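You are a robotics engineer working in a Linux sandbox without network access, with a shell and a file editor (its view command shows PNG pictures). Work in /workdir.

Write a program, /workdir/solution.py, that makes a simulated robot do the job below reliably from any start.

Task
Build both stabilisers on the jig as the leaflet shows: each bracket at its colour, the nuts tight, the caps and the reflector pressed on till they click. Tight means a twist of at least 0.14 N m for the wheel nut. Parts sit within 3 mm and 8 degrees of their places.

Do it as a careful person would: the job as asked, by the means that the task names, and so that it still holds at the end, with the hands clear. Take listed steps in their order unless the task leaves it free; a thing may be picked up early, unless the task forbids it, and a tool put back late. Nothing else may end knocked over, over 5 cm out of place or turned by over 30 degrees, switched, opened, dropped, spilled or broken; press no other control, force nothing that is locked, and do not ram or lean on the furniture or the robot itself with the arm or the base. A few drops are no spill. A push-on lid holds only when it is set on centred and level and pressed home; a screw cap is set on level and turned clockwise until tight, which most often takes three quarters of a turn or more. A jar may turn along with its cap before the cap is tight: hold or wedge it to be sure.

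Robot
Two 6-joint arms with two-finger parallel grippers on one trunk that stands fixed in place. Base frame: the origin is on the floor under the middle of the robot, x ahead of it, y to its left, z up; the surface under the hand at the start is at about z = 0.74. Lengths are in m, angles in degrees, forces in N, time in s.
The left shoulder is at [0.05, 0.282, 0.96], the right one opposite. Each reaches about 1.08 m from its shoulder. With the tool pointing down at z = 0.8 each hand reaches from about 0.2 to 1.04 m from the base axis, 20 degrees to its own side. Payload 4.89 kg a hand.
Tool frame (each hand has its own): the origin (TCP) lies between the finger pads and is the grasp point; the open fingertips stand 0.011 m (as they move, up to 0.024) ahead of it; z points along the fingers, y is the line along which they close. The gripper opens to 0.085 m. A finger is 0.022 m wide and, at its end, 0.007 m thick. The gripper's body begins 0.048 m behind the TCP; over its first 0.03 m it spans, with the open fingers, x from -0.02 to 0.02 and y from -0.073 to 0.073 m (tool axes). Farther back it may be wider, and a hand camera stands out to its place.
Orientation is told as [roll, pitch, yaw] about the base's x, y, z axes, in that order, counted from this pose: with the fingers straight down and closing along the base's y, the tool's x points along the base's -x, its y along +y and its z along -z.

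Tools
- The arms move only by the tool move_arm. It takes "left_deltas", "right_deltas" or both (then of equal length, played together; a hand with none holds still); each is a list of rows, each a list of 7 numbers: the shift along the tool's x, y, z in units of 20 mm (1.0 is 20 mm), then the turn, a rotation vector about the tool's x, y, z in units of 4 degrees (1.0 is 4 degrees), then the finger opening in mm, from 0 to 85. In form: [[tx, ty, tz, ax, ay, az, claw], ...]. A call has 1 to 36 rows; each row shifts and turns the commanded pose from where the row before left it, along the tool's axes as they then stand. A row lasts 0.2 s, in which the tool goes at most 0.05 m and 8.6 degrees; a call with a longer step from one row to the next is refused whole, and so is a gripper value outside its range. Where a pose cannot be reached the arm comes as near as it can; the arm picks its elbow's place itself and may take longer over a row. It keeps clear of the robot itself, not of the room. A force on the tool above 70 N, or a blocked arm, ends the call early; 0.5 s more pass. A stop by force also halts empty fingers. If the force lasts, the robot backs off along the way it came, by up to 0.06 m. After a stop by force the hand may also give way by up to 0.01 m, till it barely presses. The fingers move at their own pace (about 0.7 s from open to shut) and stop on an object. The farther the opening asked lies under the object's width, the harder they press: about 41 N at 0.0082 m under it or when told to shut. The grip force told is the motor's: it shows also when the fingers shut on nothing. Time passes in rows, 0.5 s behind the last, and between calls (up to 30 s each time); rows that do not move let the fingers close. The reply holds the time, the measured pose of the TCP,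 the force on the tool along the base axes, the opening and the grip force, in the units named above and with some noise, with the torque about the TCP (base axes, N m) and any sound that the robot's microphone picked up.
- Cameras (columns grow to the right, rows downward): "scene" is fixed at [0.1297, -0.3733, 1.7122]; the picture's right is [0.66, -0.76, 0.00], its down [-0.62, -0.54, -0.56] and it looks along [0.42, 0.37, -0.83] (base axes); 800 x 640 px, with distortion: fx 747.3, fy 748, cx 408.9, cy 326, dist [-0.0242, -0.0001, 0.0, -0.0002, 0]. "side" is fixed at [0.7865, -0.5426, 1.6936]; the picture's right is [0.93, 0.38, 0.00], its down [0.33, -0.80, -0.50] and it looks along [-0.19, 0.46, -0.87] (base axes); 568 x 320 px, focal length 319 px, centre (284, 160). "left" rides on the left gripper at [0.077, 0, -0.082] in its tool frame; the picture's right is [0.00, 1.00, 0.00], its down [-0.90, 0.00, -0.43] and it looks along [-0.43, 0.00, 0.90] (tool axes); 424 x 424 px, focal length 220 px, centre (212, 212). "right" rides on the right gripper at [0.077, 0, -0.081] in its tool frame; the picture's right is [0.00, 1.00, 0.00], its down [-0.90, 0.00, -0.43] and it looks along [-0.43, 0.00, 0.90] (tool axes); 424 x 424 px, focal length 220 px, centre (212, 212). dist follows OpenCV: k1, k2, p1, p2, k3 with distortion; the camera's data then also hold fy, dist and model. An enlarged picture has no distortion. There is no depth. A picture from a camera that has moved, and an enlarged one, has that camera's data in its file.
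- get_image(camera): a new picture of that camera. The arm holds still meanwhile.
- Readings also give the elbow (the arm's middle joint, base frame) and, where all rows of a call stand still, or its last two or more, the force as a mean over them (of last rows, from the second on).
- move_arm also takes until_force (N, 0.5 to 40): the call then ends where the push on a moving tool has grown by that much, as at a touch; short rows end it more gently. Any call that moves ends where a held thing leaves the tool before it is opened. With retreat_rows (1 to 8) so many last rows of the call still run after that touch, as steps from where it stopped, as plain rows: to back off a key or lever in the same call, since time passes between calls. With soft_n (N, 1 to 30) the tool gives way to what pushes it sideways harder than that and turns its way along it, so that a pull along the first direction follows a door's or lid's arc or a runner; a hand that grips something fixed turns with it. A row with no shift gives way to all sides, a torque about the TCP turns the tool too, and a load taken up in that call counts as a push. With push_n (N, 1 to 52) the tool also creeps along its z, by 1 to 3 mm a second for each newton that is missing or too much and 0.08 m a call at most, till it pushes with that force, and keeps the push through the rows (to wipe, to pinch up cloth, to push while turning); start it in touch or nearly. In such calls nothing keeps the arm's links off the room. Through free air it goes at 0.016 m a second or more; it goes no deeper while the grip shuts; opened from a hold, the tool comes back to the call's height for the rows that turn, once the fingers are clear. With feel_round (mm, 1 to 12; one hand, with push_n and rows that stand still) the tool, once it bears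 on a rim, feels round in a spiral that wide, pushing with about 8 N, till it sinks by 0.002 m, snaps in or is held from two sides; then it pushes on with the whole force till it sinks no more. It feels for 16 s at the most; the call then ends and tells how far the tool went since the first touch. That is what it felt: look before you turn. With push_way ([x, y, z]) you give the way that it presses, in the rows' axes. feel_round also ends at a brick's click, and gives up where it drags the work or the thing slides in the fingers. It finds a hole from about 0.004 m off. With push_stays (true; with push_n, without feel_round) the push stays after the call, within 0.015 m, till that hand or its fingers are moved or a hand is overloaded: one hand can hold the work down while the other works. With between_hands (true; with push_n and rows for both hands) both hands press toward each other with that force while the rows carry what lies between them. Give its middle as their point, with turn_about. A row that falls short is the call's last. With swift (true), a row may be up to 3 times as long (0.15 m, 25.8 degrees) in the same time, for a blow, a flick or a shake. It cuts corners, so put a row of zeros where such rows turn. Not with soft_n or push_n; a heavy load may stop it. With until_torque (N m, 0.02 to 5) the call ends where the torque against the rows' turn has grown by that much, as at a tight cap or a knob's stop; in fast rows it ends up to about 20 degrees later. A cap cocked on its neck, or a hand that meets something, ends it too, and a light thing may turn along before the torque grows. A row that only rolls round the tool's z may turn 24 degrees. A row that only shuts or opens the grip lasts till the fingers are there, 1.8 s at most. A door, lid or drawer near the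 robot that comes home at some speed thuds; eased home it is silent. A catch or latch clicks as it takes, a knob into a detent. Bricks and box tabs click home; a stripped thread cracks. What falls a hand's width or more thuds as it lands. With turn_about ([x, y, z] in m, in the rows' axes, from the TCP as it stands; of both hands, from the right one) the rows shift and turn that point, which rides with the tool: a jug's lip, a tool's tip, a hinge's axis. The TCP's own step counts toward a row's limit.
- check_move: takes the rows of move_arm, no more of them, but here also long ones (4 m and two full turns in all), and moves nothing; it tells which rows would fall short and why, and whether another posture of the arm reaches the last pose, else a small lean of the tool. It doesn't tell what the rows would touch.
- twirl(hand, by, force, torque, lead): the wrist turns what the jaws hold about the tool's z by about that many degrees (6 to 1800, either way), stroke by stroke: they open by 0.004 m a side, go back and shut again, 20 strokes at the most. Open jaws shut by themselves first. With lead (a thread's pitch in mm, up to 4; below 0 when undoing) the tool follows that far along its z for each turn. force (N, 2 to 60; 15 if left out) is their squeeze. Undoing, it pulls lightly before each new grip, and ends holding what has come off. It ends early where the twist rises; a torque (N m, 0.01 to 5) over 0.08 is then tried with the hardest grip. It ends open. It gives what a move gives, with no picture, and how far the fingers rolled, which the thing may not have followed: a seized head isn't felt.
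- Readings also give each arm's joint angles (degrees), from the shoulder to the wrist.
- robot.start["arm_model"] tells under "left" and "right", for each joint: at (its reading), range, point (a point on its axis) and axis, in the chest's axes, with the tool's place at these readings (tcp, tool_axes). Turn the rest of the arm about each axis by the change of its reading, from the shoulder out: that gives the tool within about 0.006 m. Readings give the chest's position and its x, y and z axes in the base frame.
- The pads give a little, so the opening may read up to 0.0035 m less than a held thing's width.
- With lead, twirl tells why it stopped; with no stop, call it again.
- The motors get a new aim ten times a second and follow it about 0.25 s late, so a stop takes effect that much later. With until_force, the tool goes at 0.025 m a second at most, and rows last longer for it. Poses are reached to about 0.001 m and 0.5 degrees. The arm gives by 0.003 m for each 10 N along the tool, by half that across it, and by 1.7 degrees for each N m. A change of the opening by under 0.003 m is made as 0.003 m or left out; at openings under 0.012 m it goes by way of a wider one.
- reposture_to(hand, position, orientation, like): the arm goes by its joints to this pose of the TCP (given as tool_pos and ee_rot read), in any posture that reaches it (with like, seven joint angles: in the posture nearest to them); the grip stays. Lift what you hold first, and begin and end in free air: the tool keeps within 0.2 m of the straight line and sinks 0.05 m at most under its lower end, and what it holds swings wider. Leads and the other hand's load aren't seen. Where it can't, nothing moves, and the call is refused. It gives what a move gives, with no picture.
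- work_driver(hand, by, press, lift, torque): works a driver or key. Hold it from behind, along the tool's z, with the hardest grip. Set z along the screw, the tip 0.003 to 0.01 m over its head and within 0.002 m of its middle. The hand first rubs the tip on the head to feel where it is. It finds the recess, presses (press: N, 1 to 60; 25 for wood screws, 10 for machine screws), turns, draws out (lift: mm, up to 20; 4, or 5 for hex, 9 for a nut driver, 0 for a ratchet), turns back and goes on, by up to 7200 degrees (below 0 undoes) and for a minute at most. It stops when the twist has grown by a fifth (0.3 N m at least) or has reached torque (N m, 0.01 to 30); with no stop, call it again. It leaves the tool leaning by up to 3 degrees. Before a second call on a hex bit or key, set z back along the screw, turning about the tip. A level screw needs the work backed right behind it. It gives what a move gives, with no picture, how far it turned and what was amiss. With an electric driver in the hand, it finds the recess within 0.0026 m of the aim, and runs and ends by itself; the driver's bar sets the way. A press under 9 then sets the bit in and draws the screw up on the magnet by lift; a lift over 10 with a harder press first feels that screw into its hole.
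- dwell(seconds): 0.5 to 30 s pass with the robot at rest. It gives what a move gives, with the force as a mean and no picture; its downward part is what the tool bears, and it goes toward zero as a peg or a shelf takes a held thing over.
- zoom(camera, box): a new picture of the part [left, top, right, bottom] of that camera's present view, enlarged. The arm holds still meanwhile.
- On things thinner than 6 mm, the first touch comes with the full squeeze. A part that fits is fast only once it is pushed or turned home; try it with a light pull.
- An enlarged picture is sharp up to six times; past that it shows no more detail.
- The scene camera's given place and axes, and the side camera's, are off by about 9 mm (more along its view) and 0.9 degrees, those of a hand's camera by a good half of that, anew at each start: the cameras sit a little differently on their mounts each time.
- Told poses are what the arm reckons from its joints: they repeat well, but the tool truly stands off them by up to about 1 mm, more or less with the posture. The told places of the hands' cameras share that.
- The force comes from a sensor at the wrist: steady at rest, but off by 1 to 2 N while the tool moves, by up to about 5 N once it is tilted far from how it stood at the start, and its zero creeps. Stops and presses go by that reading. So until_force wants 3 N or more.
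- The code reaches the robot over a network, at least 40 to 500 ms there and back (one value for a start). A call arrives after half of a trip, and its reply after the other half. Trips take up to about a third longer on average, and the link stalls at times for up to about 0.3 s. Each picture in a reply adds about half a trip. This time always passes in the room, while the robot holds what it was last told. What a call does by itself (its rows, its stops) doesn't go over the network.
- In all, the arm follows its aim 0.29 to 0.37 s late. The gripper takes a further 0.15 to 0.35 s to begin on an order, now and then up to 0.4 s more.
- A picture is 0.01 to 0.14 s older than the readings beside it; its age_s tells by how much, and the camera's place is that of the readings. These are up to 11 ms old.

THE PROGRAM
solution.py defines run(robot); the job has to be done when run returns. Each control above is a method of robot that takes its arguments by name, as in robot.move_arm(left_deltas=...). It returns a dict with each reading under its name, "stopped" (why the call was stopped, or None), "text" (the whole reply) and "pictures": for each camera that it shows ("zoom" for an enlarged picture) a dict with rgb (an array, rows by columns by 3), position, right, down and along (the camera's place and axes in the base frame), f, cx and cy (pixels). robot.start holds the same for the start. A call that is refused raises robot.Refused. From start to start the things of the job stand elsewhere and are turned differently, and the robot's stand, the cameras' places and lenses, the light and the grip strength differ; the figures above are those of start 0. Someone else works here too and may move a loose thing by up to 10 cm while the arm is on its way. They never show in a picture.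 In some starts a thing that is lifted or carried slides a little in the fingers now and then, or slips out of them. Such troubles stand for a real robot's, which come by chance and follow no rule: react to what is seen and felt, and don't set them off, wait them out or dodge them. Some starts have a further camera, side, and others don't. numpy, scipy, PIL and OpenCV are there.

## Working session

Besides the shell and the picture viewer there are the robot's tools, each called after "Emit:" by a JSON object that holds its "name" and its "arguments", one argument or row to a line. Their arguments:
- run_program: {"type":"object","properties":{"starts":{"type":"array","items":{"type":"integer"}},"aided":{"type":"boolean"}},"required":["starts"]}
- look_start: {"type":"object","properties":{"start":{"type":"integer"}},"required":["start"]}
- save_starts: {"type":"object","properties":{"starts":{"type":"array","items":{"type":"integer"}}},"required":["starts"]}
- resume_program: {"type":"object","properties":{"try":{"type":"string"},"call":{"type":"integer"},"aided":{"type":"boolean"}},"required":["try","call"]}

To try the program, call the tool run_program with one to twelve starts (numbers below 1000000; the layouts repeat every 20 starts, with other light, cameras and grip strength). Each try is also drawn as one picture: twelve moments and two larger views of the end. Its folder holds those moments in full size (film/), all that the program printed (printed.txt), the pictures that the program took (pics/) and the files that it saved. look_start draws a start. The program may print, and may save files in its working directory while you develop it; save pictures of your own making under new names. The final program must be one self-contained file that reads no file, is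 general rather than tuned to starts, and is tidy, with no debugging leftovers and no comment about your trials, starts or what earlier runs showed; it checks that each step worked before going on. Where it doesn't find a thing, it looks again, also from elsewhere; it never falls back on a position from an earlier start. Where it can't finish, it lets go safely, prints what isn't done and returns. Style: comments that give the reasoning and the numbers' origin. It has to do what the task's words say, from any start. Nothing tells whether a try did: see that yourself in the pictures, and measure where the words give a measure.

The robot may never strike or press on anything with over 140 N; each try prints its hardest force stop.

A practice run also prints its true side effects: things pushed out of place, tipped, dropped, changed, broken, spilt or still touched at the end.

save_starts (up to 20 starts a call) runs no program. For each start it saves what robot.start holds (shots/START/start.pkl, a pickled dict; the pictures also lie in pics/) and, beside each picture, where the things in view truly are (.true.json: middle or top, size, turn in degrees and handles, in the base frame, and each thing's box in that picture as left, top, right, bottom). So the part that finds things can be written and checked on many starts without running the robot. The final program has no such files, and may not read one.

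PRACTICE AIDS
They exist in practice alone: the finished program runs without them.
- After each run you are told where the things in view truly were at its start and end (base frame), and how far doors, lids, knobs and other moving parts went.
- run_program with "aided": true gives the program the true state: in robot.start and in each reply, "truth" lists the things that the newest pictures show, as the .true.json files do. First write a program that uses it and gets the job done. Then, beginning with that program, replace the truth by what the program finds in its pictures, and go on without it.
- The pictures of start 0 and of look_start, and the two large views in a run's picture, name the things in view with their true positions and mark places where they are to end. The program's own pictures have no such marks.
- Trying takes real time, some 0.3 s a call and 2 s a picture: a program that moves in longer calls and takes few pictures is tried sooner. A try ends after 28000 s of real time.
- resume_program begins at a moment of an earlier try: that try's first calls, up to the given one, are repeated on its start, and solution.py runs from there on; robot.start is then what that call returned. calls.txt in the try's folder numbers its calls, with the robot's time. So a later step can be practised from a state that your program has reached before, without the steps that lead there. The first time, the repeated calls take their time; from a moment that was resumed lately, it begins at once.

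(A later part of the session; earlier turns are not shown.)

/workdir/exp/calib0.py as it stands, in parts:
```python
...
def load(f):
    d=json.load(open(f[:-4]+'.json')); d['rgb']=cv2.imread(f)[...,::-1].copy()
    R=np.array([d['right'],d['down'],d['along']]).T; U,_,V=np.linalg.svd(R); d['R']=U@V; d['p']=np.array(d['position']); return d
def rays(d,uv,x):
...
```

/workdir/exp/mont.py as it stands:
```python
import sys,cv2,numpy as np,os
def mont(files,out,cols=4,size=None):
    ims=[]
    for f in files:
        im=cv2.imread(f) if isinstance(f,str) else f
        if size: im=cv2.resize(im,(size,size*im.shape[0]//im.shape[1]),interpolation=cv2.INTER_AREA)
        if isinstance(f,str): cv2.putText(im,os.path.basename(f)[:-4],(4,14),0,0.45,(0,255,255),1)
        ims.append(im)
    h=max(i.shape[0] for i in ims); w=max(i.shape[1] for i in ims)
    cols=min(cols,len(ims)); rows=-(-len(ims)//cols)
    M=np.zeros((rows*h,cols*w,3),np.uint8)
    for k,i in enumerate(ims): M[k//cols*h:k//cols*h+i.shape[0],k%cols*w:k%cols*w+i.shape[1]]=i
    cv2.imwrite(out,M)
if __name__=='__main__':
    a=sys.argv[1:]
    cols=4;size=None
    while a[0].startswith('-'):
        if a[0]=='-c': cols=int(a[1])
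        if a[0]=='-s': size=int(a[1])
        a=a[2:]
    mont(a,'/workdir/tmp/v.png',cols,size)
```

View /workdir/tmp/v1.png

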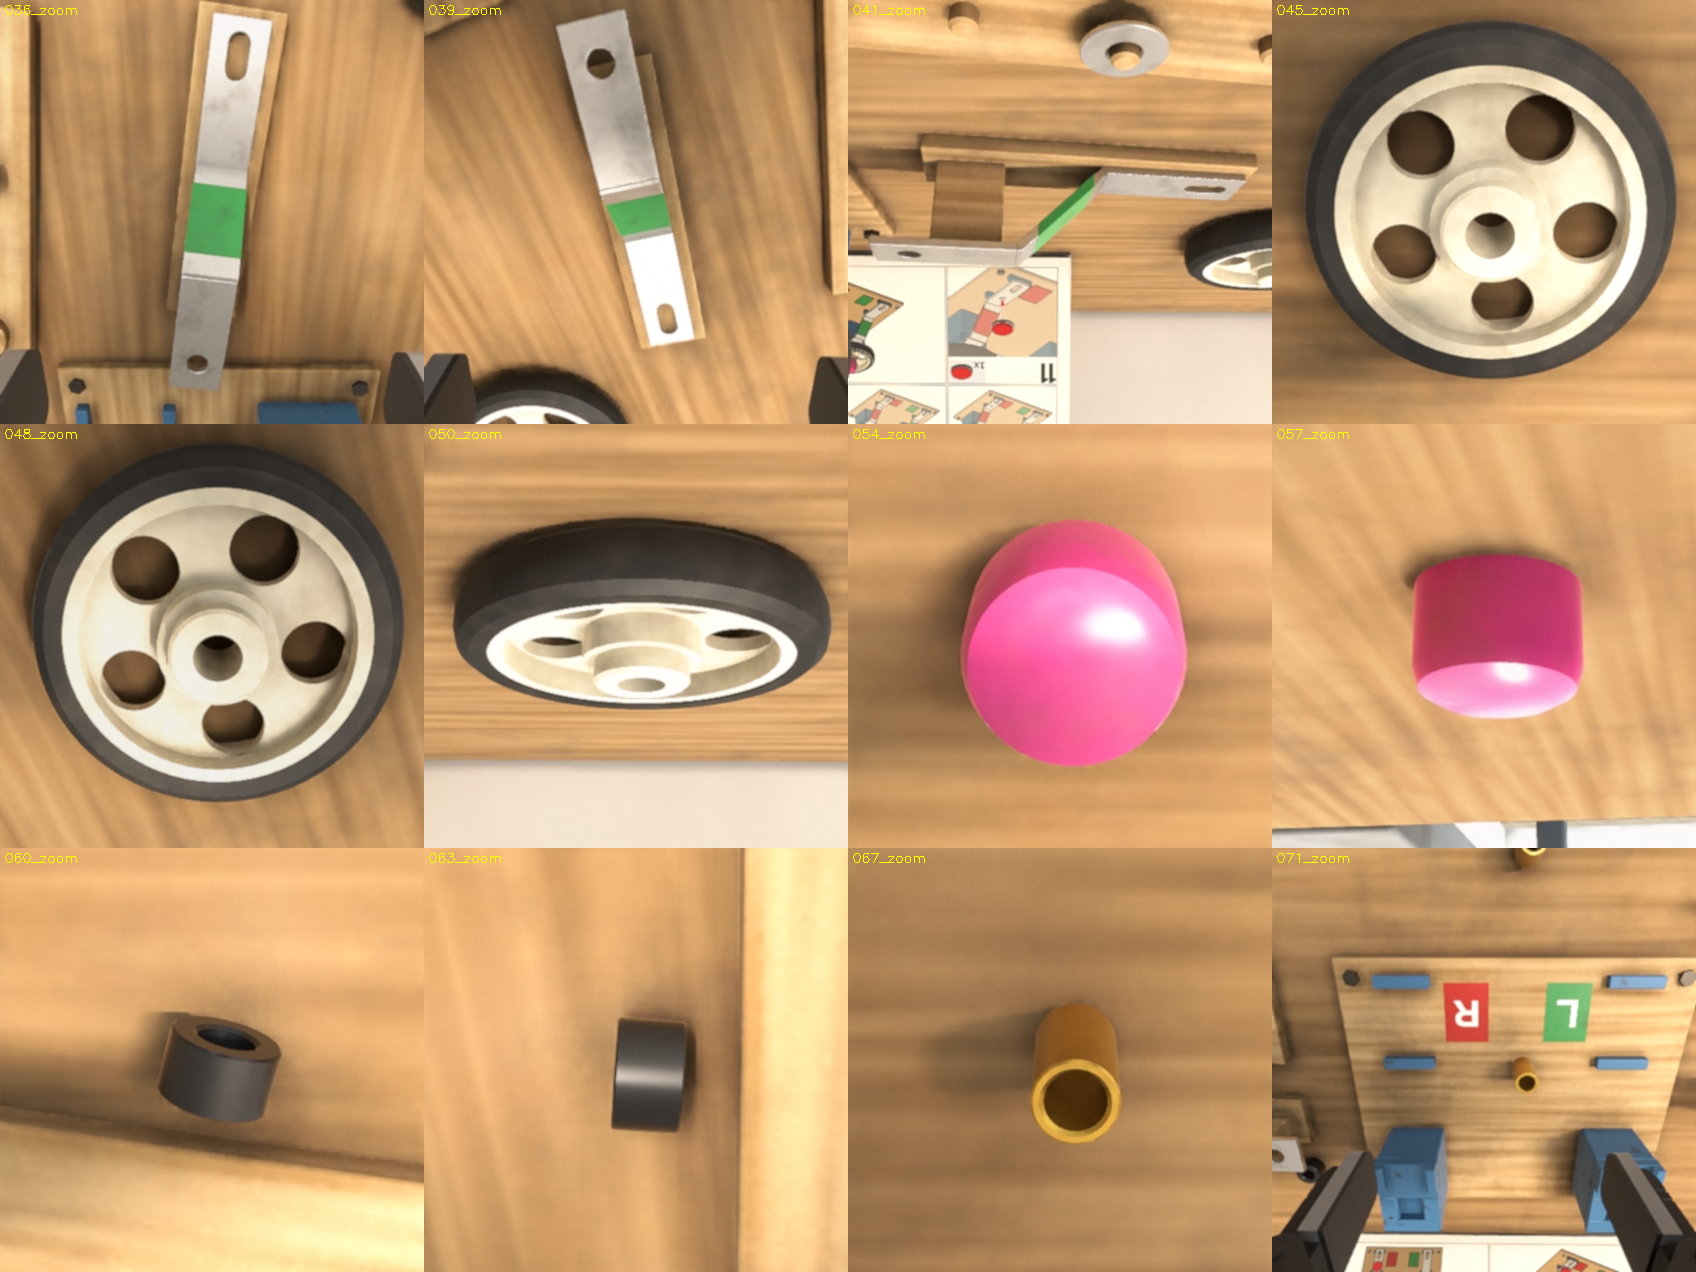

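View /workdir/tmp/v.png

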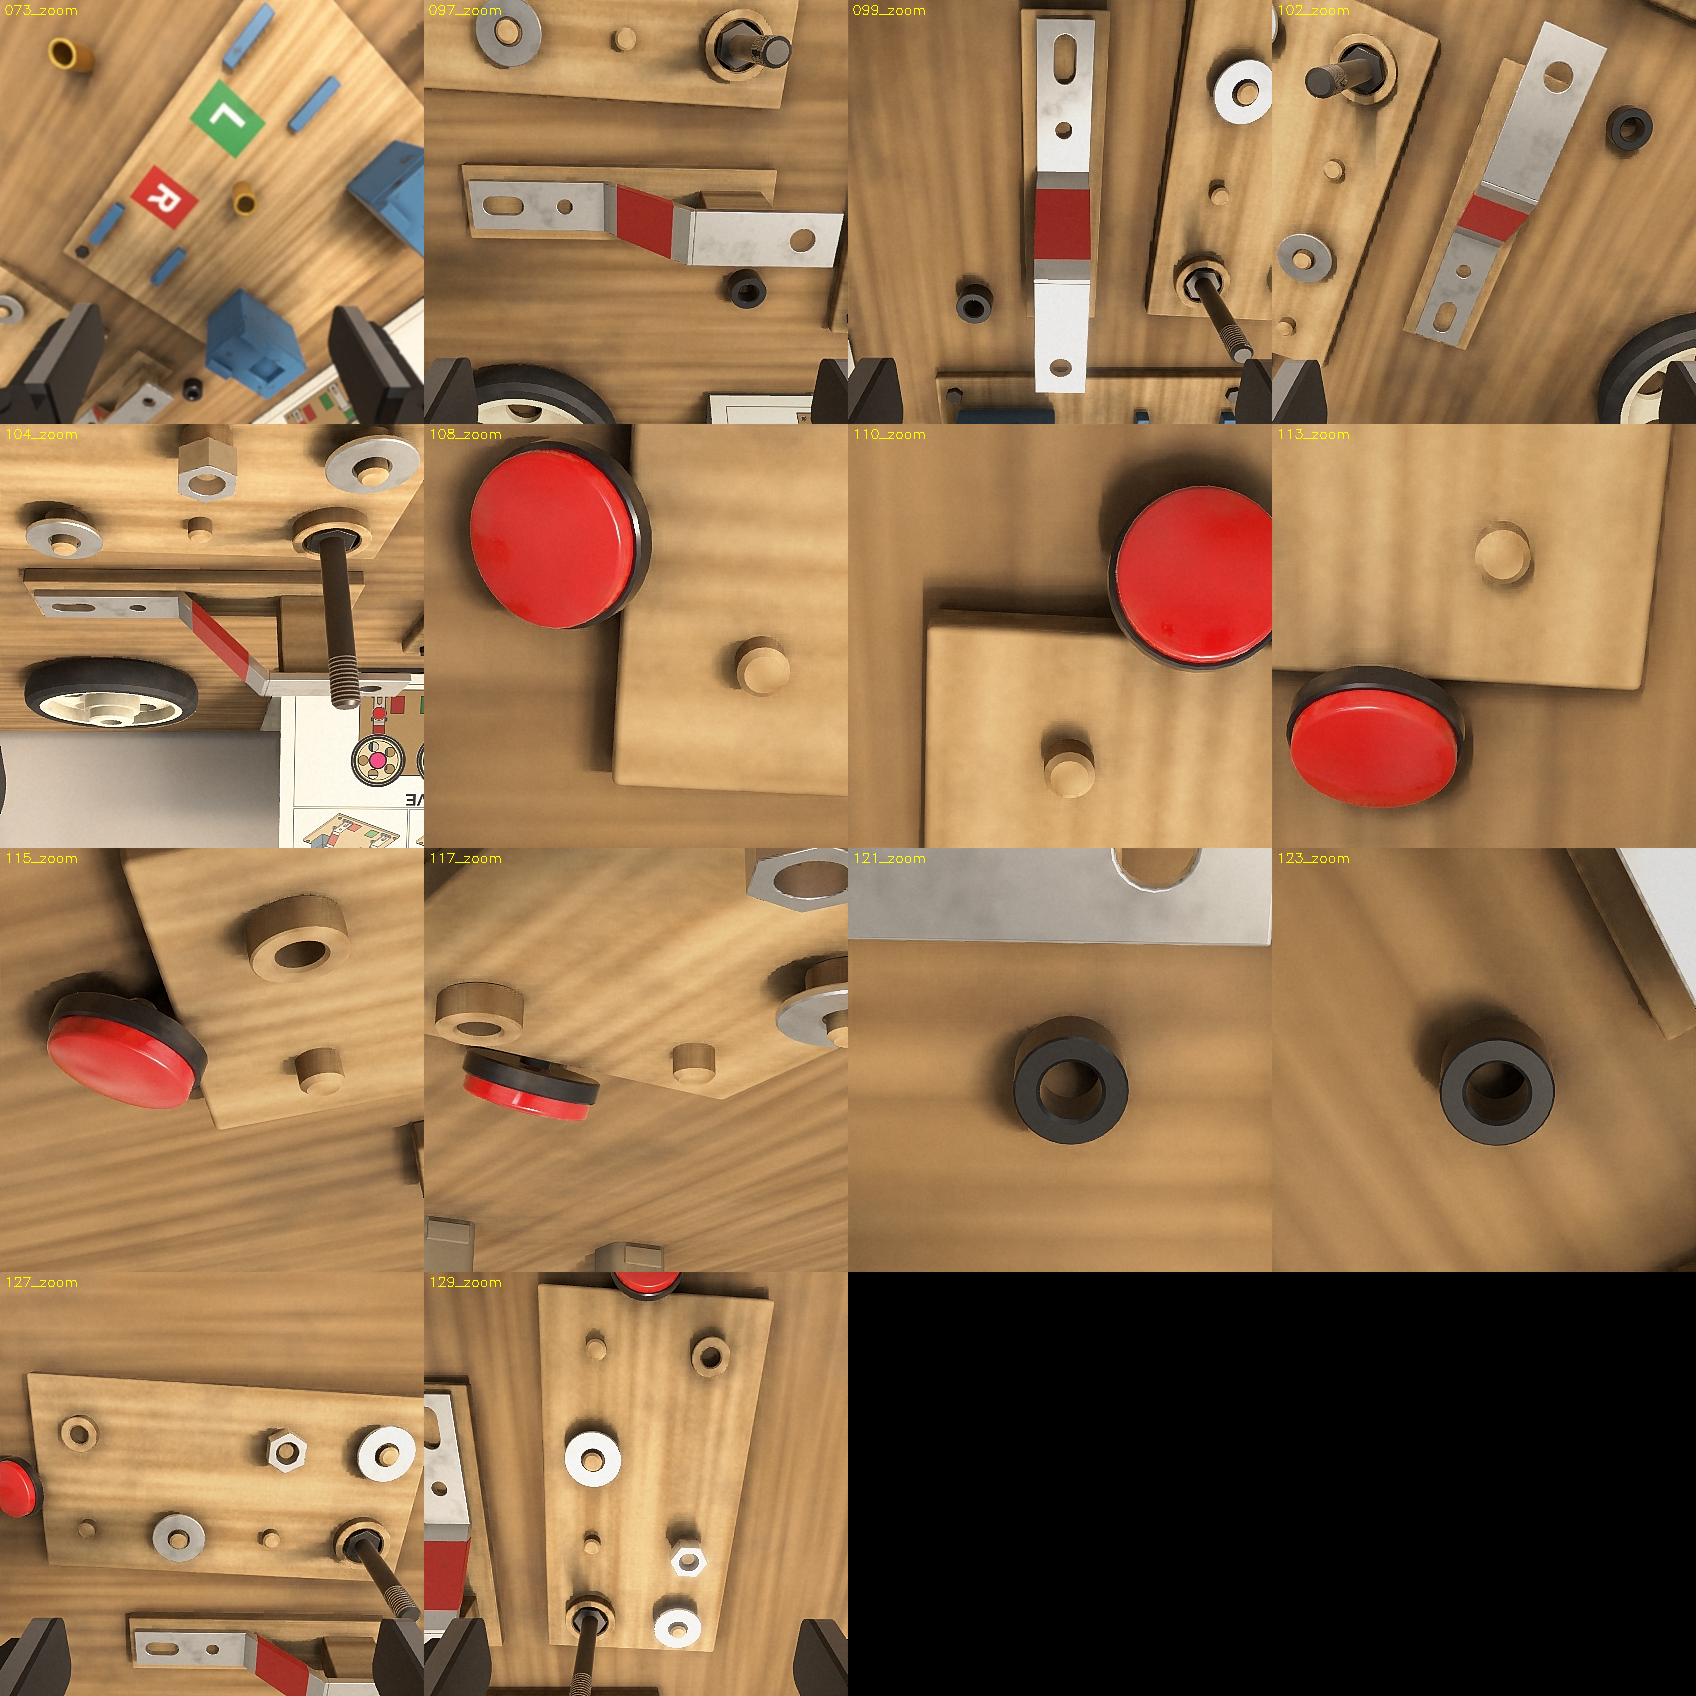

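```bash
mkdir -p /workdir/src; cd /workdir; cat > src/a_head.py <<'EOF'
"""Build both stabilisers on the jig, in the order of the leaflet.

Every thing on the bench has a model of a few boxes and tubes.  The same model serves to measure
its pose (its edges are fitted to enlarged hand-camera pictures), to tell what it hides, and to keep
the gripper clear of it.  Each step looks, grips, measures the part in the fingers, sets it on by
feel, and looks again to check.  Lengths are in mm, angles in degrees, poses are 4 x 4 matrices in
the base frame.
"""
import itertools

import cv2
import numpy as np
from scipy.optimize import least_squares
from scipy.spatial.transform import Rotation

EOF
cat > src/b_geom.py <<'EOF'

# ------------------------------------------------------------------------------------ geometry

X, Y, Z = np.eye(3)


def vec(*values):
    return np.array(values, float)


def unit(v):
    return v / np.maximum(np.linalg.norm(v, axis=-1, keepdims=True), 1e-12)


def rot(axis, degrees=1.0):
    """Rotation by the vector axis * degrees."""
    return Rotation.from_rotvec(np.asarray(axis, float) * degrees, degrees=True).as_matrix()


def rotvec(R):
    return Rotation.from_matrix(R).as_rotvec(degrees=True)


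def pose(p=(0, 0, 0), R=np.eye(3)):
    T = np.eye(4)
    T[:3, :3], T[:3, 3] = R, p
    return T


def flat_pose(x, y, z, yaw=0.0):
    return pose((x, y, z), rot(Z, yaw))


def inv(T):
    return pose(-T[:3, :3].T @ T[:3, 3], T[:3, :3].T)


def apply(T, points):
    return np.asarray(points, float) @ T[:3, :3].T + T[:3, 3]


def shifted(T, by):
    return pose(T[:3, 3] + by, T[:3, :3])


def turned(T, R, about):
    """T turned by R (base axes) about a point."""
    return pose(about + R @ (T[:3, 3] - about), R @ T[:3, :3])


def angle(a, b):
    return np.degrees(np.arccos(np.clip(unit(a) @ unit(b), -1, 1)))


def aligning(a, b):
    """The least rotation that takes direction a to direction b."""
    axis = np.cross(a, b)
    if np.linalg.norm(axis) < 1e-9:
        axis = np.cross(a, X if abs(a[0]) < 0.9 else Y)
    return rot(unit(axis), angle(a, b))


def heading(v):
    return np.degrees(np.arctan2(v[1], v[0]))


def way(degrees):
    return vec(np.cos(np.radians(degrees)), np.sin(np.radians(degrees)), 0)


def wrap(degrees, period=360.0):
    return (degrees + period / 2) % period - period / 2


def apart(a, b):
    """Distance seen from above."""
    return np.linalg.norm(np.asarray(a)[..., :2] - np.asarray(b)[..., :2], axis=-1)


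def slab(origin, ray, low, high):
    """Ray parameters between which one coordinate lies in low..high."""
    ray = np.where(np.abs(ray) < 1e-9, 1e-9, ray)
    a, b = (low - origin) / ray, (high - origin) / ray
    return np.minimum(a, b), np.maximum(a, b)


SKIN = 0.25  # solids are thinned by this much as screens, so that they don't hide their own edges


class Box:
    def __init__(self, x, y, z, frame=np.eye(4)):
        low, high = np.sort(np.array([x, y, z], float), axis=1).T
        self.frame, self.half = frame @ pose((low + high) / 2), (high - low) / 2
        self.back = inv(self.frame)

    def distance(self, points):
        d = np.abs(apply(self.back, points)) - self.half
        return np.linalg.norm(np.maximum(d, 0), axis=-1) + np.minimum(d.max(axis=-1), 0)

    def hides(self, points, eye, skin):
        p = apply(self.back, points)
        near, far = slab(p, apply(self.back, eye) - p, skin - self.half, self.half - skin)
        return np.maximum(near.max(axis=1), 0) < np.minimum(far.min(axis=1), 1)

    def corners(self):
        return apply(self.frame, np.array(list(itertools.product((-1, 1), repeat=3))) * self.half)

    def wires(self):
        c = self.corners()
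        return [line(c[i], c[i | bit]) for bit in (1, 2, 4) for i in range(8) if not i & bit]

    def skin_points(self, step):
        axes = [np.linspace(-h, h, int(np.ceil(2 * h / step)) + 1) for h in self.half]
        grid = np.stack(np.meshgrid(*axes), axis=-1).reshape(-1, 3)
        return apply(self.frame, grid[(np.abs(grid) > self.half - 1e-6).any(axis=1)])


class Tube:
    """A hollow or (bore 0) solid cylinder along z; sizes are radii."""

    def __init__(self, bore, radius, z0, z1, at=(0, 0)):
        self.bore, self.radius, self.z0, self.z1, self.at = bore, radius, z0, z1, vec(*at, 0)

    def distance(self, points):
        p = points - self.at
        r = np.hypot(p[..., 0], p[..., 1])
        dr = np.maximum(r - self.radius, self.bore - r) if self.bore else r - self.radius
        dz = np.maximum(p[..., 2] - self.z1, self.z0 - p[..., 2])
        return np.hypot(np.maximum(dr, 0), np.maximum(dz, 0)) + np.minimum(np.maximum(dr, dz), 0)

    def hides(self, points, eye, skin):
        p, ray = points - self.at, eye - points
        a, b = (ray[:, :2] ** 2).sum(axis=1) + 1e-9, (p[:, :2] * ray[:, :2]).sum(axis=1)

        def within(radius):
            root = np.sqrt(np.maximum(b * b - a * ((p[:, :2] ** 2).sum(axis=1) - radius ** 2), 0))
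            return (-b - root) / a, (-b + root) / a

        (t0, t1), (s0, s1) = within(self.radius - skin), slab(p[:, 2], ray[:, 2], self.z0 + skin, self.z1 - skin)
        t0, t1 = np.maximum(np.maximum(t0, s0), 0), np.minimum(np.minimum(t1, s1), 1)
        if not self.bore:
            return t0 < t1
        h0, h1 = within(self.bore + skin)
        return (t0 < t1) & ((t0 < h0) | (t1 > h1))

    def corners(self):
        r = self.radius
        return self.at + np.array(list(itertools.product((-r, r), (-r, r), (self.z0, self.z1))))

    def skin_points(self, step):
        heights = np.linspace(self.z0, self.z1, int(np.ceil((self.z1 - self.z0) / step)) + 1)
        count = max(8, int(2 * np.pi * self.radius / step))
        return np.vstack([circle(self.radius, z, self.at[:2], count)[:, :3] for z in heights])


def line(a, b, step=2.0):
    """Samples of an edge: rows of point and tangent."""
    a, b = np.asarray(a, float), np.asarray(b, float)
    count = max(2, round(np.linalg.norm(b - a) / step))
    points = a + np.outer((np.arange(count) + 0.5) / count, b - a)
    return np.hstack([points, np.tile(unit(b - a), (count, 1))])


def outline(corners, step=2.0):
    return np.vstack([line(a, b, step) for a, b in zip(corners, np.roll(corners, -1, axis=0))])


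def rectangle(x, y, z, step=2.0):
    return outline([(x[0], y[0], z), (x[1], y[0], z), (x[1], y[1], z), (x[0], y[1], z)], step)


def circle(radius, z, at=(0, 0), count=40, arc=(0, 360)):
    t = np.radians(arc[0] + (np.arange(count) + 0.5) / count * (arc[1] - arc[0]))
    c, s = np.cos(t), np.sin(t)
    return np.column_stack([at[0] + radius * c, at[1] + radius * s, z + 0 * t, -s, c, 0 * t])


class Shape:
    """Solids, sharp edges, and barrels (radius, z0, z1) whose outline depends on the viewpoint."""

    def __init__(self, solids, edges=(), barrels=()):
        self.solids, self.barrels = solids, barrels
        self.edges = np.vstack([np.zeros((0, 6)), *edges])
        corners = np.vstack([s.corners() for s in solids])
        self.middle = (corners.min(axis=0) + corners.max(axis=0)) / 2
        self.extent = np.ptp(corners, axis=0)
        self.radius = np.linalg.norm(self.extent) / 2

    def edges_from(self, eye):
        edges, reach = [self.edges], np.hypot(eye[0], eye[1])
        for radius, z0, z1 in self.barrels:
            if reach > radius:
                for side in (-1, 1):
                    foot = radius * way(heading(eye) + side * np.degrees(np.arccos(radius / reach)))
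                    edges.append(line(foot + z0 * Z, foot + z1 * Z, 1.5))
        return np.vstack(edges)


class Body:
    """A shape at a pose."""

    def __init__(self, kind, T, shape=None):
        self.kind, self.T, self.shape = kind, T, shape or SHAPES[kind]
        self.score = 0.0

    @property
    def middle(self):
        return apply(self.T, self.shape.middle)

    @property
    def axis(self):
        return self.T[:3, 2]

    def at(self, T):
        return Body(self.kind, T, self.shape)

    def distance(self, points):
        local = apply(inv(self.T), points)
        return np.min([s.distance(local) for s in self.shape.solids], axis=0)

    def hides(self, points, eye, skin=SKIN):
        rays, to_middle = unit(points - eye), self.middle - eye
        hidden = np.linalg.norm(np.cross(rays, to_middle), axis=1) < self.shape.radius + abs(skin)
        if hidden.any():
            back = inv(self.T)
            local, local_eye = apply(back, points[hidden]), apply(back, eye)
            hidden[hidden] = np.any([s.hides(local, local_eye, skin) for s in self.shape.solids], axis=0)
        return hidden

EOF
cat > src/d_vision.py <<'EOF'

# ------------------------------------------------------------------------------------ fitting models to pictures

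class View:
    """A picture with its camera pose (x right, y down, z along) and the gripper as it then stood."""

    def __init__(self, picture, correction=np.eye(4)):
        self.rgb, self.f, self.centre = picture["rgb"], picture["f"], vec(picture["cx"], picture["cy"])
        axes = np.column_stack([picture["right"], picture["down"], picture["along"]])
        self.told = pose(1000 * np.asarray(picture["position"]), Rotation.from_matrix(axes).as_matrix())
        self.T = self.told @ correction
        self.size = vec(*self.rgb.shape[1::-1])
        self.screens, self._slopes = [], {}

    @property
    def eye(self):
        return self.T[:3, 3]

    def project(self, points):
        """Pixel coordinates as array indices (the told centre counts from the picture's corner)."""
        p = (np.asarray(points) - self.eye) @ self.T[:3, :3]
        return self.f * p[..., :2] / np.maximum(p[..., 2:], 1.0) + self.centre - 0.5

    def rays(self, pixels):
        xy = (np.asarray(pixels, float) + 0.5 - self.centre) / self.f
        return unit(np.concatenate([xy, np.ones_like(xy[..., :1])], axis=-1) @ self.T[:3, :3].T)

    def at_height(self, pixels, z):
        rays = self.rays(pixels)
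        return self.eye + rays * (z - self.eye[2]) / np.minimum(rays[..., 2:], -1e-3)

    def scale(self, point):
        """Pixels per mm at a point."""
        return self.f / max((point - self.eye) @ self.T[:3, 2], 20.0)

    def shows(self, points, screens=(), border=4):
        pixels = self.project(points)
        seen = ((pixels > border) & (pixels < self.size - 1 - border)).all(axis=1)
        for body in (*self.screens, *screens):
            if seen.any():
                seen[seen] = ~body.hides(points[seen], self.eye, -0.5)
        return seen

    def sample(self, image, pixels):
        grid = np.asarray(pixels, np.float32).reshape(-1, 2)
        padded = np.vstack([grid, np.zeros((-len(grid) % 256 or 256, 2), np.float32)]).reshape(-1, 256, 2)
        values = cv2.remap(image, padded, None, cv2.INTER_LINEAR, borderMode=cv2.BORDER_REPLICATE)
        return values.reshape(-1, *image.shape[2:])[:len(grid)].reshape(*np.shape(pixels)[:-1], *image.shape[2:])

    def contrast(self, pixels, normals, blur):
        """Height of the colour step across the normals, in grey levels, less that along them."""
        if blur not in self._slopes:
            rgb = cv2.GaussianBlur(self.rgb.astype(np.float32), (0, 0), blur)
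            # Steps in hue count double: wood grain and shadows mostly change the brightness alone.
            mix = np.float32([[1 / 3, 1 / 3, 1 / 3], [0.8, -0.8, 0], [0.4, 0.4, -0.8]])
            image = cv2.transform(rgb, mix) * np.float32(2.5 * np.hypot(blur, 1.0))
            self._slopes[blur] = [cv2.Sobel(image, -1, dx, 1 - dx, scale=1 / 8) for dx in (1, 0)]
        gx, gy = (self.sample(g, pixels) for g in self._slopes[blur])
        nx, ny = normals[..., :1], normals[..., 1:]
        across, along = np.linalg.norm(gx * nx + gy * ny, axis=-1), np.linalg.norm(gx * ny - gy * nx, axis=-1)
        return np.maximum(across - along, 0)


def visible_edges(body, view, screens=()):
    """Edge samples (body frame) that the view should show."""
    edges = body.shape.edges_from(apply(inv(body.T), view.eye))
    points = apply(body.T, edges[:, :3])
    # An edge that points at the camera has no direction in the picture.
    keep = np.linalg.norm(np.cross(edges[:, 3:] @ body.T[:3, :3].T, unit(points - view.eye)), axis=1) > 0.2
    keep &= view.shows(points, screens) & ~body.hides(points, view.eye)
    return edges[keep]


def drawn(T, edges, view):
    """Base-frame points, pixels and picture normals of edge samples."""
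    points = apply(T, edges[:, :3])
    pixels = view.project(points)
    tangents = unit(view.project(points + 0.1 * edges[:, 3:] @ T[:3, :3].T) - pixels)
    return points, pixels, tangents[:, ::-1] * (1, -1)


STEP_CONTRAST = 14.0  # grey levels; wood grain stays under it, the outline of a part is mostly several times that


def nearest_steps(view, pixels, normals, reach):
    """For each sample, the offset (pixels) of the best colour step within reach and a weight from 0 to 1."""
    blur = 1.0 if reach < 7 else 2.0 if reach < 20 else 4.0
    offsets = np.arange(-np.ceil(reach / blur * 1.5) - 1, np.ceil(reach / blur * 1.5) + 2) * blur / 1.5
    c = view.contrast(pixels[:, None] + offsets[:, None] * normals[:, None], normals[:, None], blur)
    left, mid, right = c[:, :-2], c[:, 1:-1], c[:, 2:]
    weight = np.where((mid > left) & (mid >= right), mid ** 2 / (mid ** 2 + STEP_CONTRAST ** 2), 0)
    rank = weight * mid ** 0.25 * np.exp(-(offsets[1:-1] / reach) ** 2)
    best = np.arange(len(c)), rank.argmax(axis=1)
    fine = 0.5 * (left - right)[best] / np.minimum((left - 2 * mid + right)[best], -1e-6)
    return offsets[1:-1][best[1]] + np.clip(fine, -1, 1) * blur / 1.5, weight[best]


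def agreement(body, views, screens=()):
    """Share of the body's visible edges that the pictures bear out, to 0.3 mm or a pixel or so."""
    hits = []
    for view in views:
        _, pixels, normals = drawn(body.T, visible_edges(body, view, screens), view)
        if len(pixels):
            slack = max(1.2, 0.3 * view.scale(body.middle))
            offset, weight = nearest_steps(view, pixels, normals, 1.5 * slack)
            hits.append(weight * np.exp(-0.5 * (offset / slack) ** 2))
    hits = np.concatenate(hits) if hits else ()
    return float(np.mean(hits)) if len(hits) > 15 else 0.0


def refine(body, views, spread, screens=(), reach=3.0, axes=np.eye(3), prior=None):
    """The body moved so that its edges lie on the colour steps within `reach` mm.

    spread: how far it may be off the prior pose, as three shifts and three turns along `axes`."""
    T, prior = body.T, body.T if prior is None else prior
    spread, middle = np.maximum(np.asarray(spread, float), 1e-3), body.shape.middle
    for span in [r for r in reach * 0.55 ** np.arange(6) if r > 0.7] + [0.6]:
        seen = [(view, visible_edges(body.at(T), view, screens)) for view in views]
        for _ in range(2):
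            centre, rows, gaps, weights, slacks = apply(T, middle), [], [], [], []
            for view, edges in seen:
                if len(edges) < 4:
                    continue
                points, pixels, normals = drawn(T, edges, view)
                scale = view.scale(centre)
                span_px = max(span * scale, 2.0)
                offset, weight = nearest_steps(view, pixels, normals, span_px)
                slope = np.column_stack([((view.project(points + 0.1 * a) - pixels) * normals).sum(axis=1) * 10
                                         for a in np.eye(3)])
                rows.append(np.hstack([slope @ axes, np.radians(np.cross(points - centre, slope)) @ axes]))
                gaps.append(offset)
                # Errors of neighbouring samples go together, so each counts as good to 0.6 mm or 1.5 pixels only.
                weights.append(weight / max(0.6 * scale, 1.5) ** 2)
                slacks.append(np.full(len(offset), 0.3 * span_px))
            if not rows:
                break
            J, gap, weight, slack = np.vstack(rows), *map(np.concatenate, (gaps, weights, slacks))
            off = np.concatenate([(centre - apply(prior, middle)) @ axes, rotvec(T[:3, :3] @ prior[:3, :3].T) @ axes])
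            step = np.zeros(6)
            for robust in (3, 2, 1, 1, 1):
                w = weight / (1 + ((gap - J @ step) / (robust * slack)) ** 2) ** 2
                step = np.linalg.solve(J.T * w @ J + np.diag(spread ** -2), J.T * w @ gap - off / spread ** 2)
            T = shifted(turned(T, rot(axes @ step[3:]), centre), axes @ step[:3])
    fitted = body.at(T)
    fitted.score = agreement(fitted, views, screens)
    return fitted

EOF
cat > exp/dev.py <<'EOF'
import sys,glob,json,os
sys.path.insert(0,'/workdir/exp')
for _f in sorted(glob.glob('/workdir/src/*.py')): exec(compile(open(_f).read(),_f,'exec'))
from mont import mont
np.set_printoptions(precision=2,suppress=True,linewidth=200)
def loadpic(f):
    d=json.load(open(f[:-4]+'.json')); d['rgb']=cv2.imread(f)[...,::-1].copy(); return d
def overlay(view,bodies,screens=(),k=2,col=(0,255,0)):
    im=cv2.resize(view.rgb[...,::-1],None,fx=k,fy=k,interpolation=cv2.INTER_CUBIC)
    for b in bodies:
        e=visible_edges(b,view,[s for s in screens if s is not b])
        if not len(e): continue
        _,px,n=drawn(b.T,e,view)
        for p in px: cv2.circle(im,tuple(int(v) for v in np.round(((p+.5)*k-.5)*16)),16,col,-1,cv2.LINE_AA,4)
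    return im
def fit_params(build,x0,views,reach=2.0,fixed=()):
    """build(dict)->Body with a constant number of edges"""
    names=[n for n in x0 if n not in fixed]; x=dict(x0)
    for span in (reach,reach,reach*.6,reach*.4,.7,.6,.5):
        b=build(x); C=[]
        for v in views:
            e=b.shape.edges_from(apply(inv(b.T),v.eye)); P=apply(b.T,e[:,:3])
            keep=v.shows(P)&~b.hides(P,v.eye)&(np.linalg.norm(np.cross(e[:,3:]@b.T[:3,:3].T,unit(P-v.eye)),axis=1)>.2)
            _,px,n=drawn(b.T,e[keep],v); sc=v.scale(b.middle)
            o,w=nearest_steps(v,px,n,max(2,span*sc)); C.append((v,keep,px+o[:,None]*n,n,w/sc))
        def res(y):
            bb=build({**x,**dict(zip(names,y))}); out=[]
            for v,keep,t,n,w in C:
                e=bb.shape.edges_from(apply(inv(bb.T),v.eye))[keep]
                out.append(((v.project(apply(bb.T,e[:,:3]))-t)*n).sum(1)*w)
            out.append((y-np.array([x0[n] for n in names]))*0.02)
            return np.concatenate(out)
        r=least_squares(res,[x[n] for n in names],loss='cauchy',f_scale=span*.25,diff_step=None)
        x.update(zip(names,r.x))
    b=build(x); print({k:round(float(v),2) for k,v in x.items()},'agree',round(agreement(b,views),2))
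    return b
def tri(obs):
    A=np.zeros((3,3)); B=np.zeros(3)
    for v,px in obs:
        d=v.rays(px); M=np.eye(3)-np.outer(d,d); A+=M; B+=M@v.eye
    return np.linalg.solve(A,B)
EOF
python3 exp/calib0.py runs/006*/pics/0[789]*_right.png
cat > exp/m0.py <<'EOF'
from dev import *
CL=pose((-0.635,-0.355,-4.272),rot((0.334,-0.437,-0.360)))
CR=pose((0,0,0))
def V(n): return View(loadpic(f'/workdir/runs/006_start0/pics/{n:03d}_zoom.png'),CL if n<90 else CR)
EOF
```

```text
4484
[-2.35461361 -2.01481097 -4.92484217] [ 0.29256783  0.05349297 -0.19537595] med 0.1939421042105123 sd [0.09832106 0.11768916 0.06908456 0.01881022 0.01686672 0.01066575]
[ 32  46  50  64  50  56  48  43  28  48  52 134 189 180 113  56  34  15
  12  17   7]
```

```bash
cd /workdir/exp; sed -i 's/^CR=.*/CR=pose((-2.355,-2.015,-4.925),rot((0.293,0.053,-0.195)))/' m0.py; cat > m1.py <<'EOF'
from m0 import *
print('pocket corner',tri([(V(2),(252,323)),(V(4),(174,313))]))
z=tri([(V(2),(252,323)),(V(4),(174,313))])[2]
print(V(2).at_height([(252,323),(350,323),(348,409),(252,409),(238,188),(376,189)],z))
print('lip',tri([(V(2),(202,196)),(V(4),(693-424,212))]),tri([(V(2),(418,198)),(V(4),(790-424,378))]))
print('far corner',V(4).at_height([(439-424,340)],z))
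print('jig',V(71).at_height(np.array([(1333,958),(1351,978),(1444,984),(1489,984),(1488,1042),(1448,1042),(1544,984),(1592,984),(1586,1042),(1543,1042),(1687,978)])-(1272,848),748))
print('rails',V(71).at_height(np.array([(1373,977),(1429,977),(1430,989),(1609,977),(1667,977),(1384,1058),(1434,1069),(1597,1058),(1648,1069)])-(1272,848),755))
def rev(name,x0,circles,barrels,solids,views,fixed=(),reach=2):
    def build(x):
        R=rot((x.get('rx',0),x.get('ry',0),0))
        return Body(name,pose((x['x'],x['y'],x['z']),R),Shape(solids(x),[circle(*c) for c in circles(x)],barrels(x)))
    b=fit_params(build,x0,views,reach,fixed); return [overlay(v,[b],k=1) for v in views]
ims=[]
ims+=rev('bolt',dict(x=492,y=188,z=750,r=5,rt=4,h=70,hc=69),lambda x:[(x['rt'],x['h']),(x['r'],x['hc'])],lambda x:[(x['r'],10,55)],lambda x:[Tube(0,x['r'],0,x['hc']),Tube(0,x['rt'],0,x['h'])],[V(15),V(18),V(20)],['z'])[1:]
ims+=rev('washer',dict(x=441,y=195,z=758,r=14,ri=5.7,h=2),lambda x:[(x['r'],x['h']),(x['ri'],x['h']),(x['r'],0)],lambda x:[],lambda x:[Tube(x['ri'],x['r'],0,x['h']),Tube(0,4,0,5)],[V(24),V(27),V(29)])[1:]
ims+=rev('spacer',dict(x=701,y=-132,z=740,r=10,ri=5.7,h=12),lambda x:[(x['r'],x['h']),(x['ri'],x['h']),(x['r'],0)],lambda x:[(x['r'],1,11)],lambda x:[Tube(x['ri'],x['r'],0,x['h'])],[V(121),V(123)])[1:]
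ims+=rev('bush',dict(x=474,y=43,z=740,r=7.5,ri=5.6,h=31),lambda x:[(x['r'],x['h']),(x['ri'],x['h']),(x['r'],0)],lambda x:[(x['r'],1,30)],lambda x:[Tube(x['ri'],x['r'],0,x['h'])],[V(67),V(73)],['h'])[:1]
ims+=rev('cap',dict(x=366,y=397,z=740,r=19.5,rt=18.5,h=25,r0=19.5),lambda x:[(x['rt'],x['h']),(x['r0'],0)],lambda x:[(x['r'],2,21)],lambda x:[Tube(0,x['r'],1,21),Tube(0,x['rt'],0,x['h'])],[V(54),V(57)])
ims+=rev('wheel',dict(x=750,y=411,z=740,rb=8,rh=14.5,h=30,r2=19,h2=22,rr=50,hr=22,ri=45,R=62.5,z0=6,z1=16),lambda x:[(x['rb'],x['h']),(x['rh'],x['h']),(x['rh'],x['h2']),(x['r2'],x['h2']),(x['rr'],x['hr']),(x['ri'],x['hr']),(x['R'],x['z0']),(x['R'],x['z1'])],lambda x:[(x['rh'],23,29)],lambda x:[Tube(x['rb'],x['rh'],0,x['h']),Tube(x['rb'],x['r2'],0,x['h2']),Tube(x['ri'],56,0,x['hr']),Tube(50,x['R'],x['z0'],x['z1'])],[V(45),V(48),V(50)],['z'],3)[1:]
ims+=rev('refl',dict(x=548,y=-342,z=751,rx=28,ry=0,r=16.5,rl=15,h=3.5,hl=7),lambda x:[(x['r'],0),(x['r'],x['h']),(x['rl'],x['h']),(x['rl'],x['hl'])],lambda x:[],lambda x:[Tube(0,x['r'],0,x['h']),Tube(0,x['rl'],0,x['hl'])],[V(108),V(110),V(113),V(115),V(117)],[],4)[3:]
print(tri([(V(108),(552-424,540-424)),(V(113),(1374-1272,748-424)),(V(115),(120,1065-848))]))
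mont(ims,'/workdir/tmp/v.png',4)
EOF
python3 m1.py
```

```text
pocket corner [684.15 103.55 798.8 ]
[[684.2  103.58 798.8 ]
 [684.04 123.77 798.8 ]
 [704.47 124.52 798.8 ]
 [704.65 103.97 798.8 ]
 [655.05 100.29 798.8 ]
 [655.08 127.15 798.8 ]]
lip [656.35  93.37 800.27] [656.11 135.04 801.45]
far corner [[716.06  92.46 798.8 ]]
jig [[531.02 -78.35 748.  ]
 [543.12 -69.02 748.  ]
 [546.85  -8.57 748.  ]
 [546.85  20.92 748.  ]
 [586.11  20.39 748.  ]
 [586.15  -7.89 748.  ]
 [546.84  56.89 748.  ]
 [546.83  88.21 748.  ]
 [586.01  89.47 748.  ]
 [586.06  59.2  748.  ]
 [543.1  149.04 748.  ]]
rails [[541.76 -52.2  755.  ]
 [541.76 -16.88 755.  ]
 [549.04 -16.78 755.  ]
 [541.75  96.09 755.  ]
 [541.75 132.31 755.  ]
 [595.69 -52.48 755.  ]
 [603.9  -17.95 755.  ]
 [595.42  96.44 755.  ]
 [603.58 133.63 755.  ]]
{'x': 493.08, 'y': 186.74, 'z': 750.0, 'r': 4.78, 'rt': 4.79, 'h': 68.51, 'hc': 68.52} agree 0.7
{'x': 441.64, 'y': 194.76, 'z': 759.64, 'r': 13.91, 'ri': 5.9, 'h': 0.47} agree 0.79
{'x': 701.32, 'y': -132.32, 'z': 738.54, 'r': 9.75, 'ri': 6.05, 'h': 12.87} agree 0.72
{'x': 474.42, 'y': 42.49, 'z': 739.32, 'r': 7.39, 'ri': 5.29, 'h': 31.0} agree 0.72Traceback (most recent call last):
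  File "/workdir/exp/m1.py", line 19, in <module>
    ims+=rev('cap',dict(x=366,y=397,z=740,r=19.5,rt=18.5,h=25,r0=19.5),lambda x:[(x['rt'],x['h']),(x['r0'],0)],lambda x:[(x['r'],2,21)],lambda x:[Tube(0,x['r'],1,21),Tube(0,x['rt'],0,x['h'])],[V(54),V(57)])
         ~~~^^^^^^^^^^^^^^^^^^^^^^^^^^^^^^^^^^^^^^^^^^^^^^^^^^^^^^^^^^^^^^^^^^^^^^^^^^^^^^^^^^^^^^^^^^^^^^^^^^^^^^^^^^^^^^^^^^^^^^^^^^^^^^^^^^^^^^^^^^^^^^^^^^^^^^^^^^^^^^^^^^^^^^^^^^^^^^^^^^^^^^^^^^^^^^^^^^
  File "/workdir/exp/m1.py", line 13, in rev
    b=fit_params(build,x0,views,reach,fixed); return [overlay(v,[b],k=1) for v in views]
  File "/workdir/exp/dev.py", line 33, in fit_params
    r=least_squares(res,[x[n] for n in names],loss='cauchy',f_scale=span*.25,diff_step=None)
    return func(*args, **kwargs)
    result = trf(vector_fun.fun, vector_fun.jac, x0, f0, J0, lb, ub, ftol, xtol,
                 gtol, max_nfev, x_scale, loss_function, tr_solver,
                 tr_options.copy(), verbose, callback=callback_wrapped)
    return trf_no_bounds(
        fun, jac, x0, f0, J0, ftol, xtol, gtol, max_nfev, x_scale,
        loss_function, tr_solver, tr_options, verbose, callback=callback)
    f_new = fun(x_new)
    self._update_fun()
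    ~~~~~~~~~~~~~~~~^^
    self.f = self.fun_wrapped(xp_copy(self.x))
             ~~~~~~~~~~~~~~~~^^^^^^^^^^^^^^^^^
    return np.atleast_1d(self.fun(x))
                         ~~~~~~~~^^^
    return self.f(x, *self.args, **self.kwargs)
           ~~~~~~^^^^^^^^^^^^^^^^^^^^^^^^^^^^^^
  File "/workdir/exp/dev.py", line 29, in res
    e=bb.shape.edges_from(apply(inv(bb.T),v.eye))[keep]
      ~~~~~~~~~~~~~~~~~~~~~~~~~~~~~~~~~~~~~~~~~~~^^^^^^
IndexError: boolean index did not match indexed array along axis 0; size of axis is 80 but size of corresponding boolean axis is 106
```

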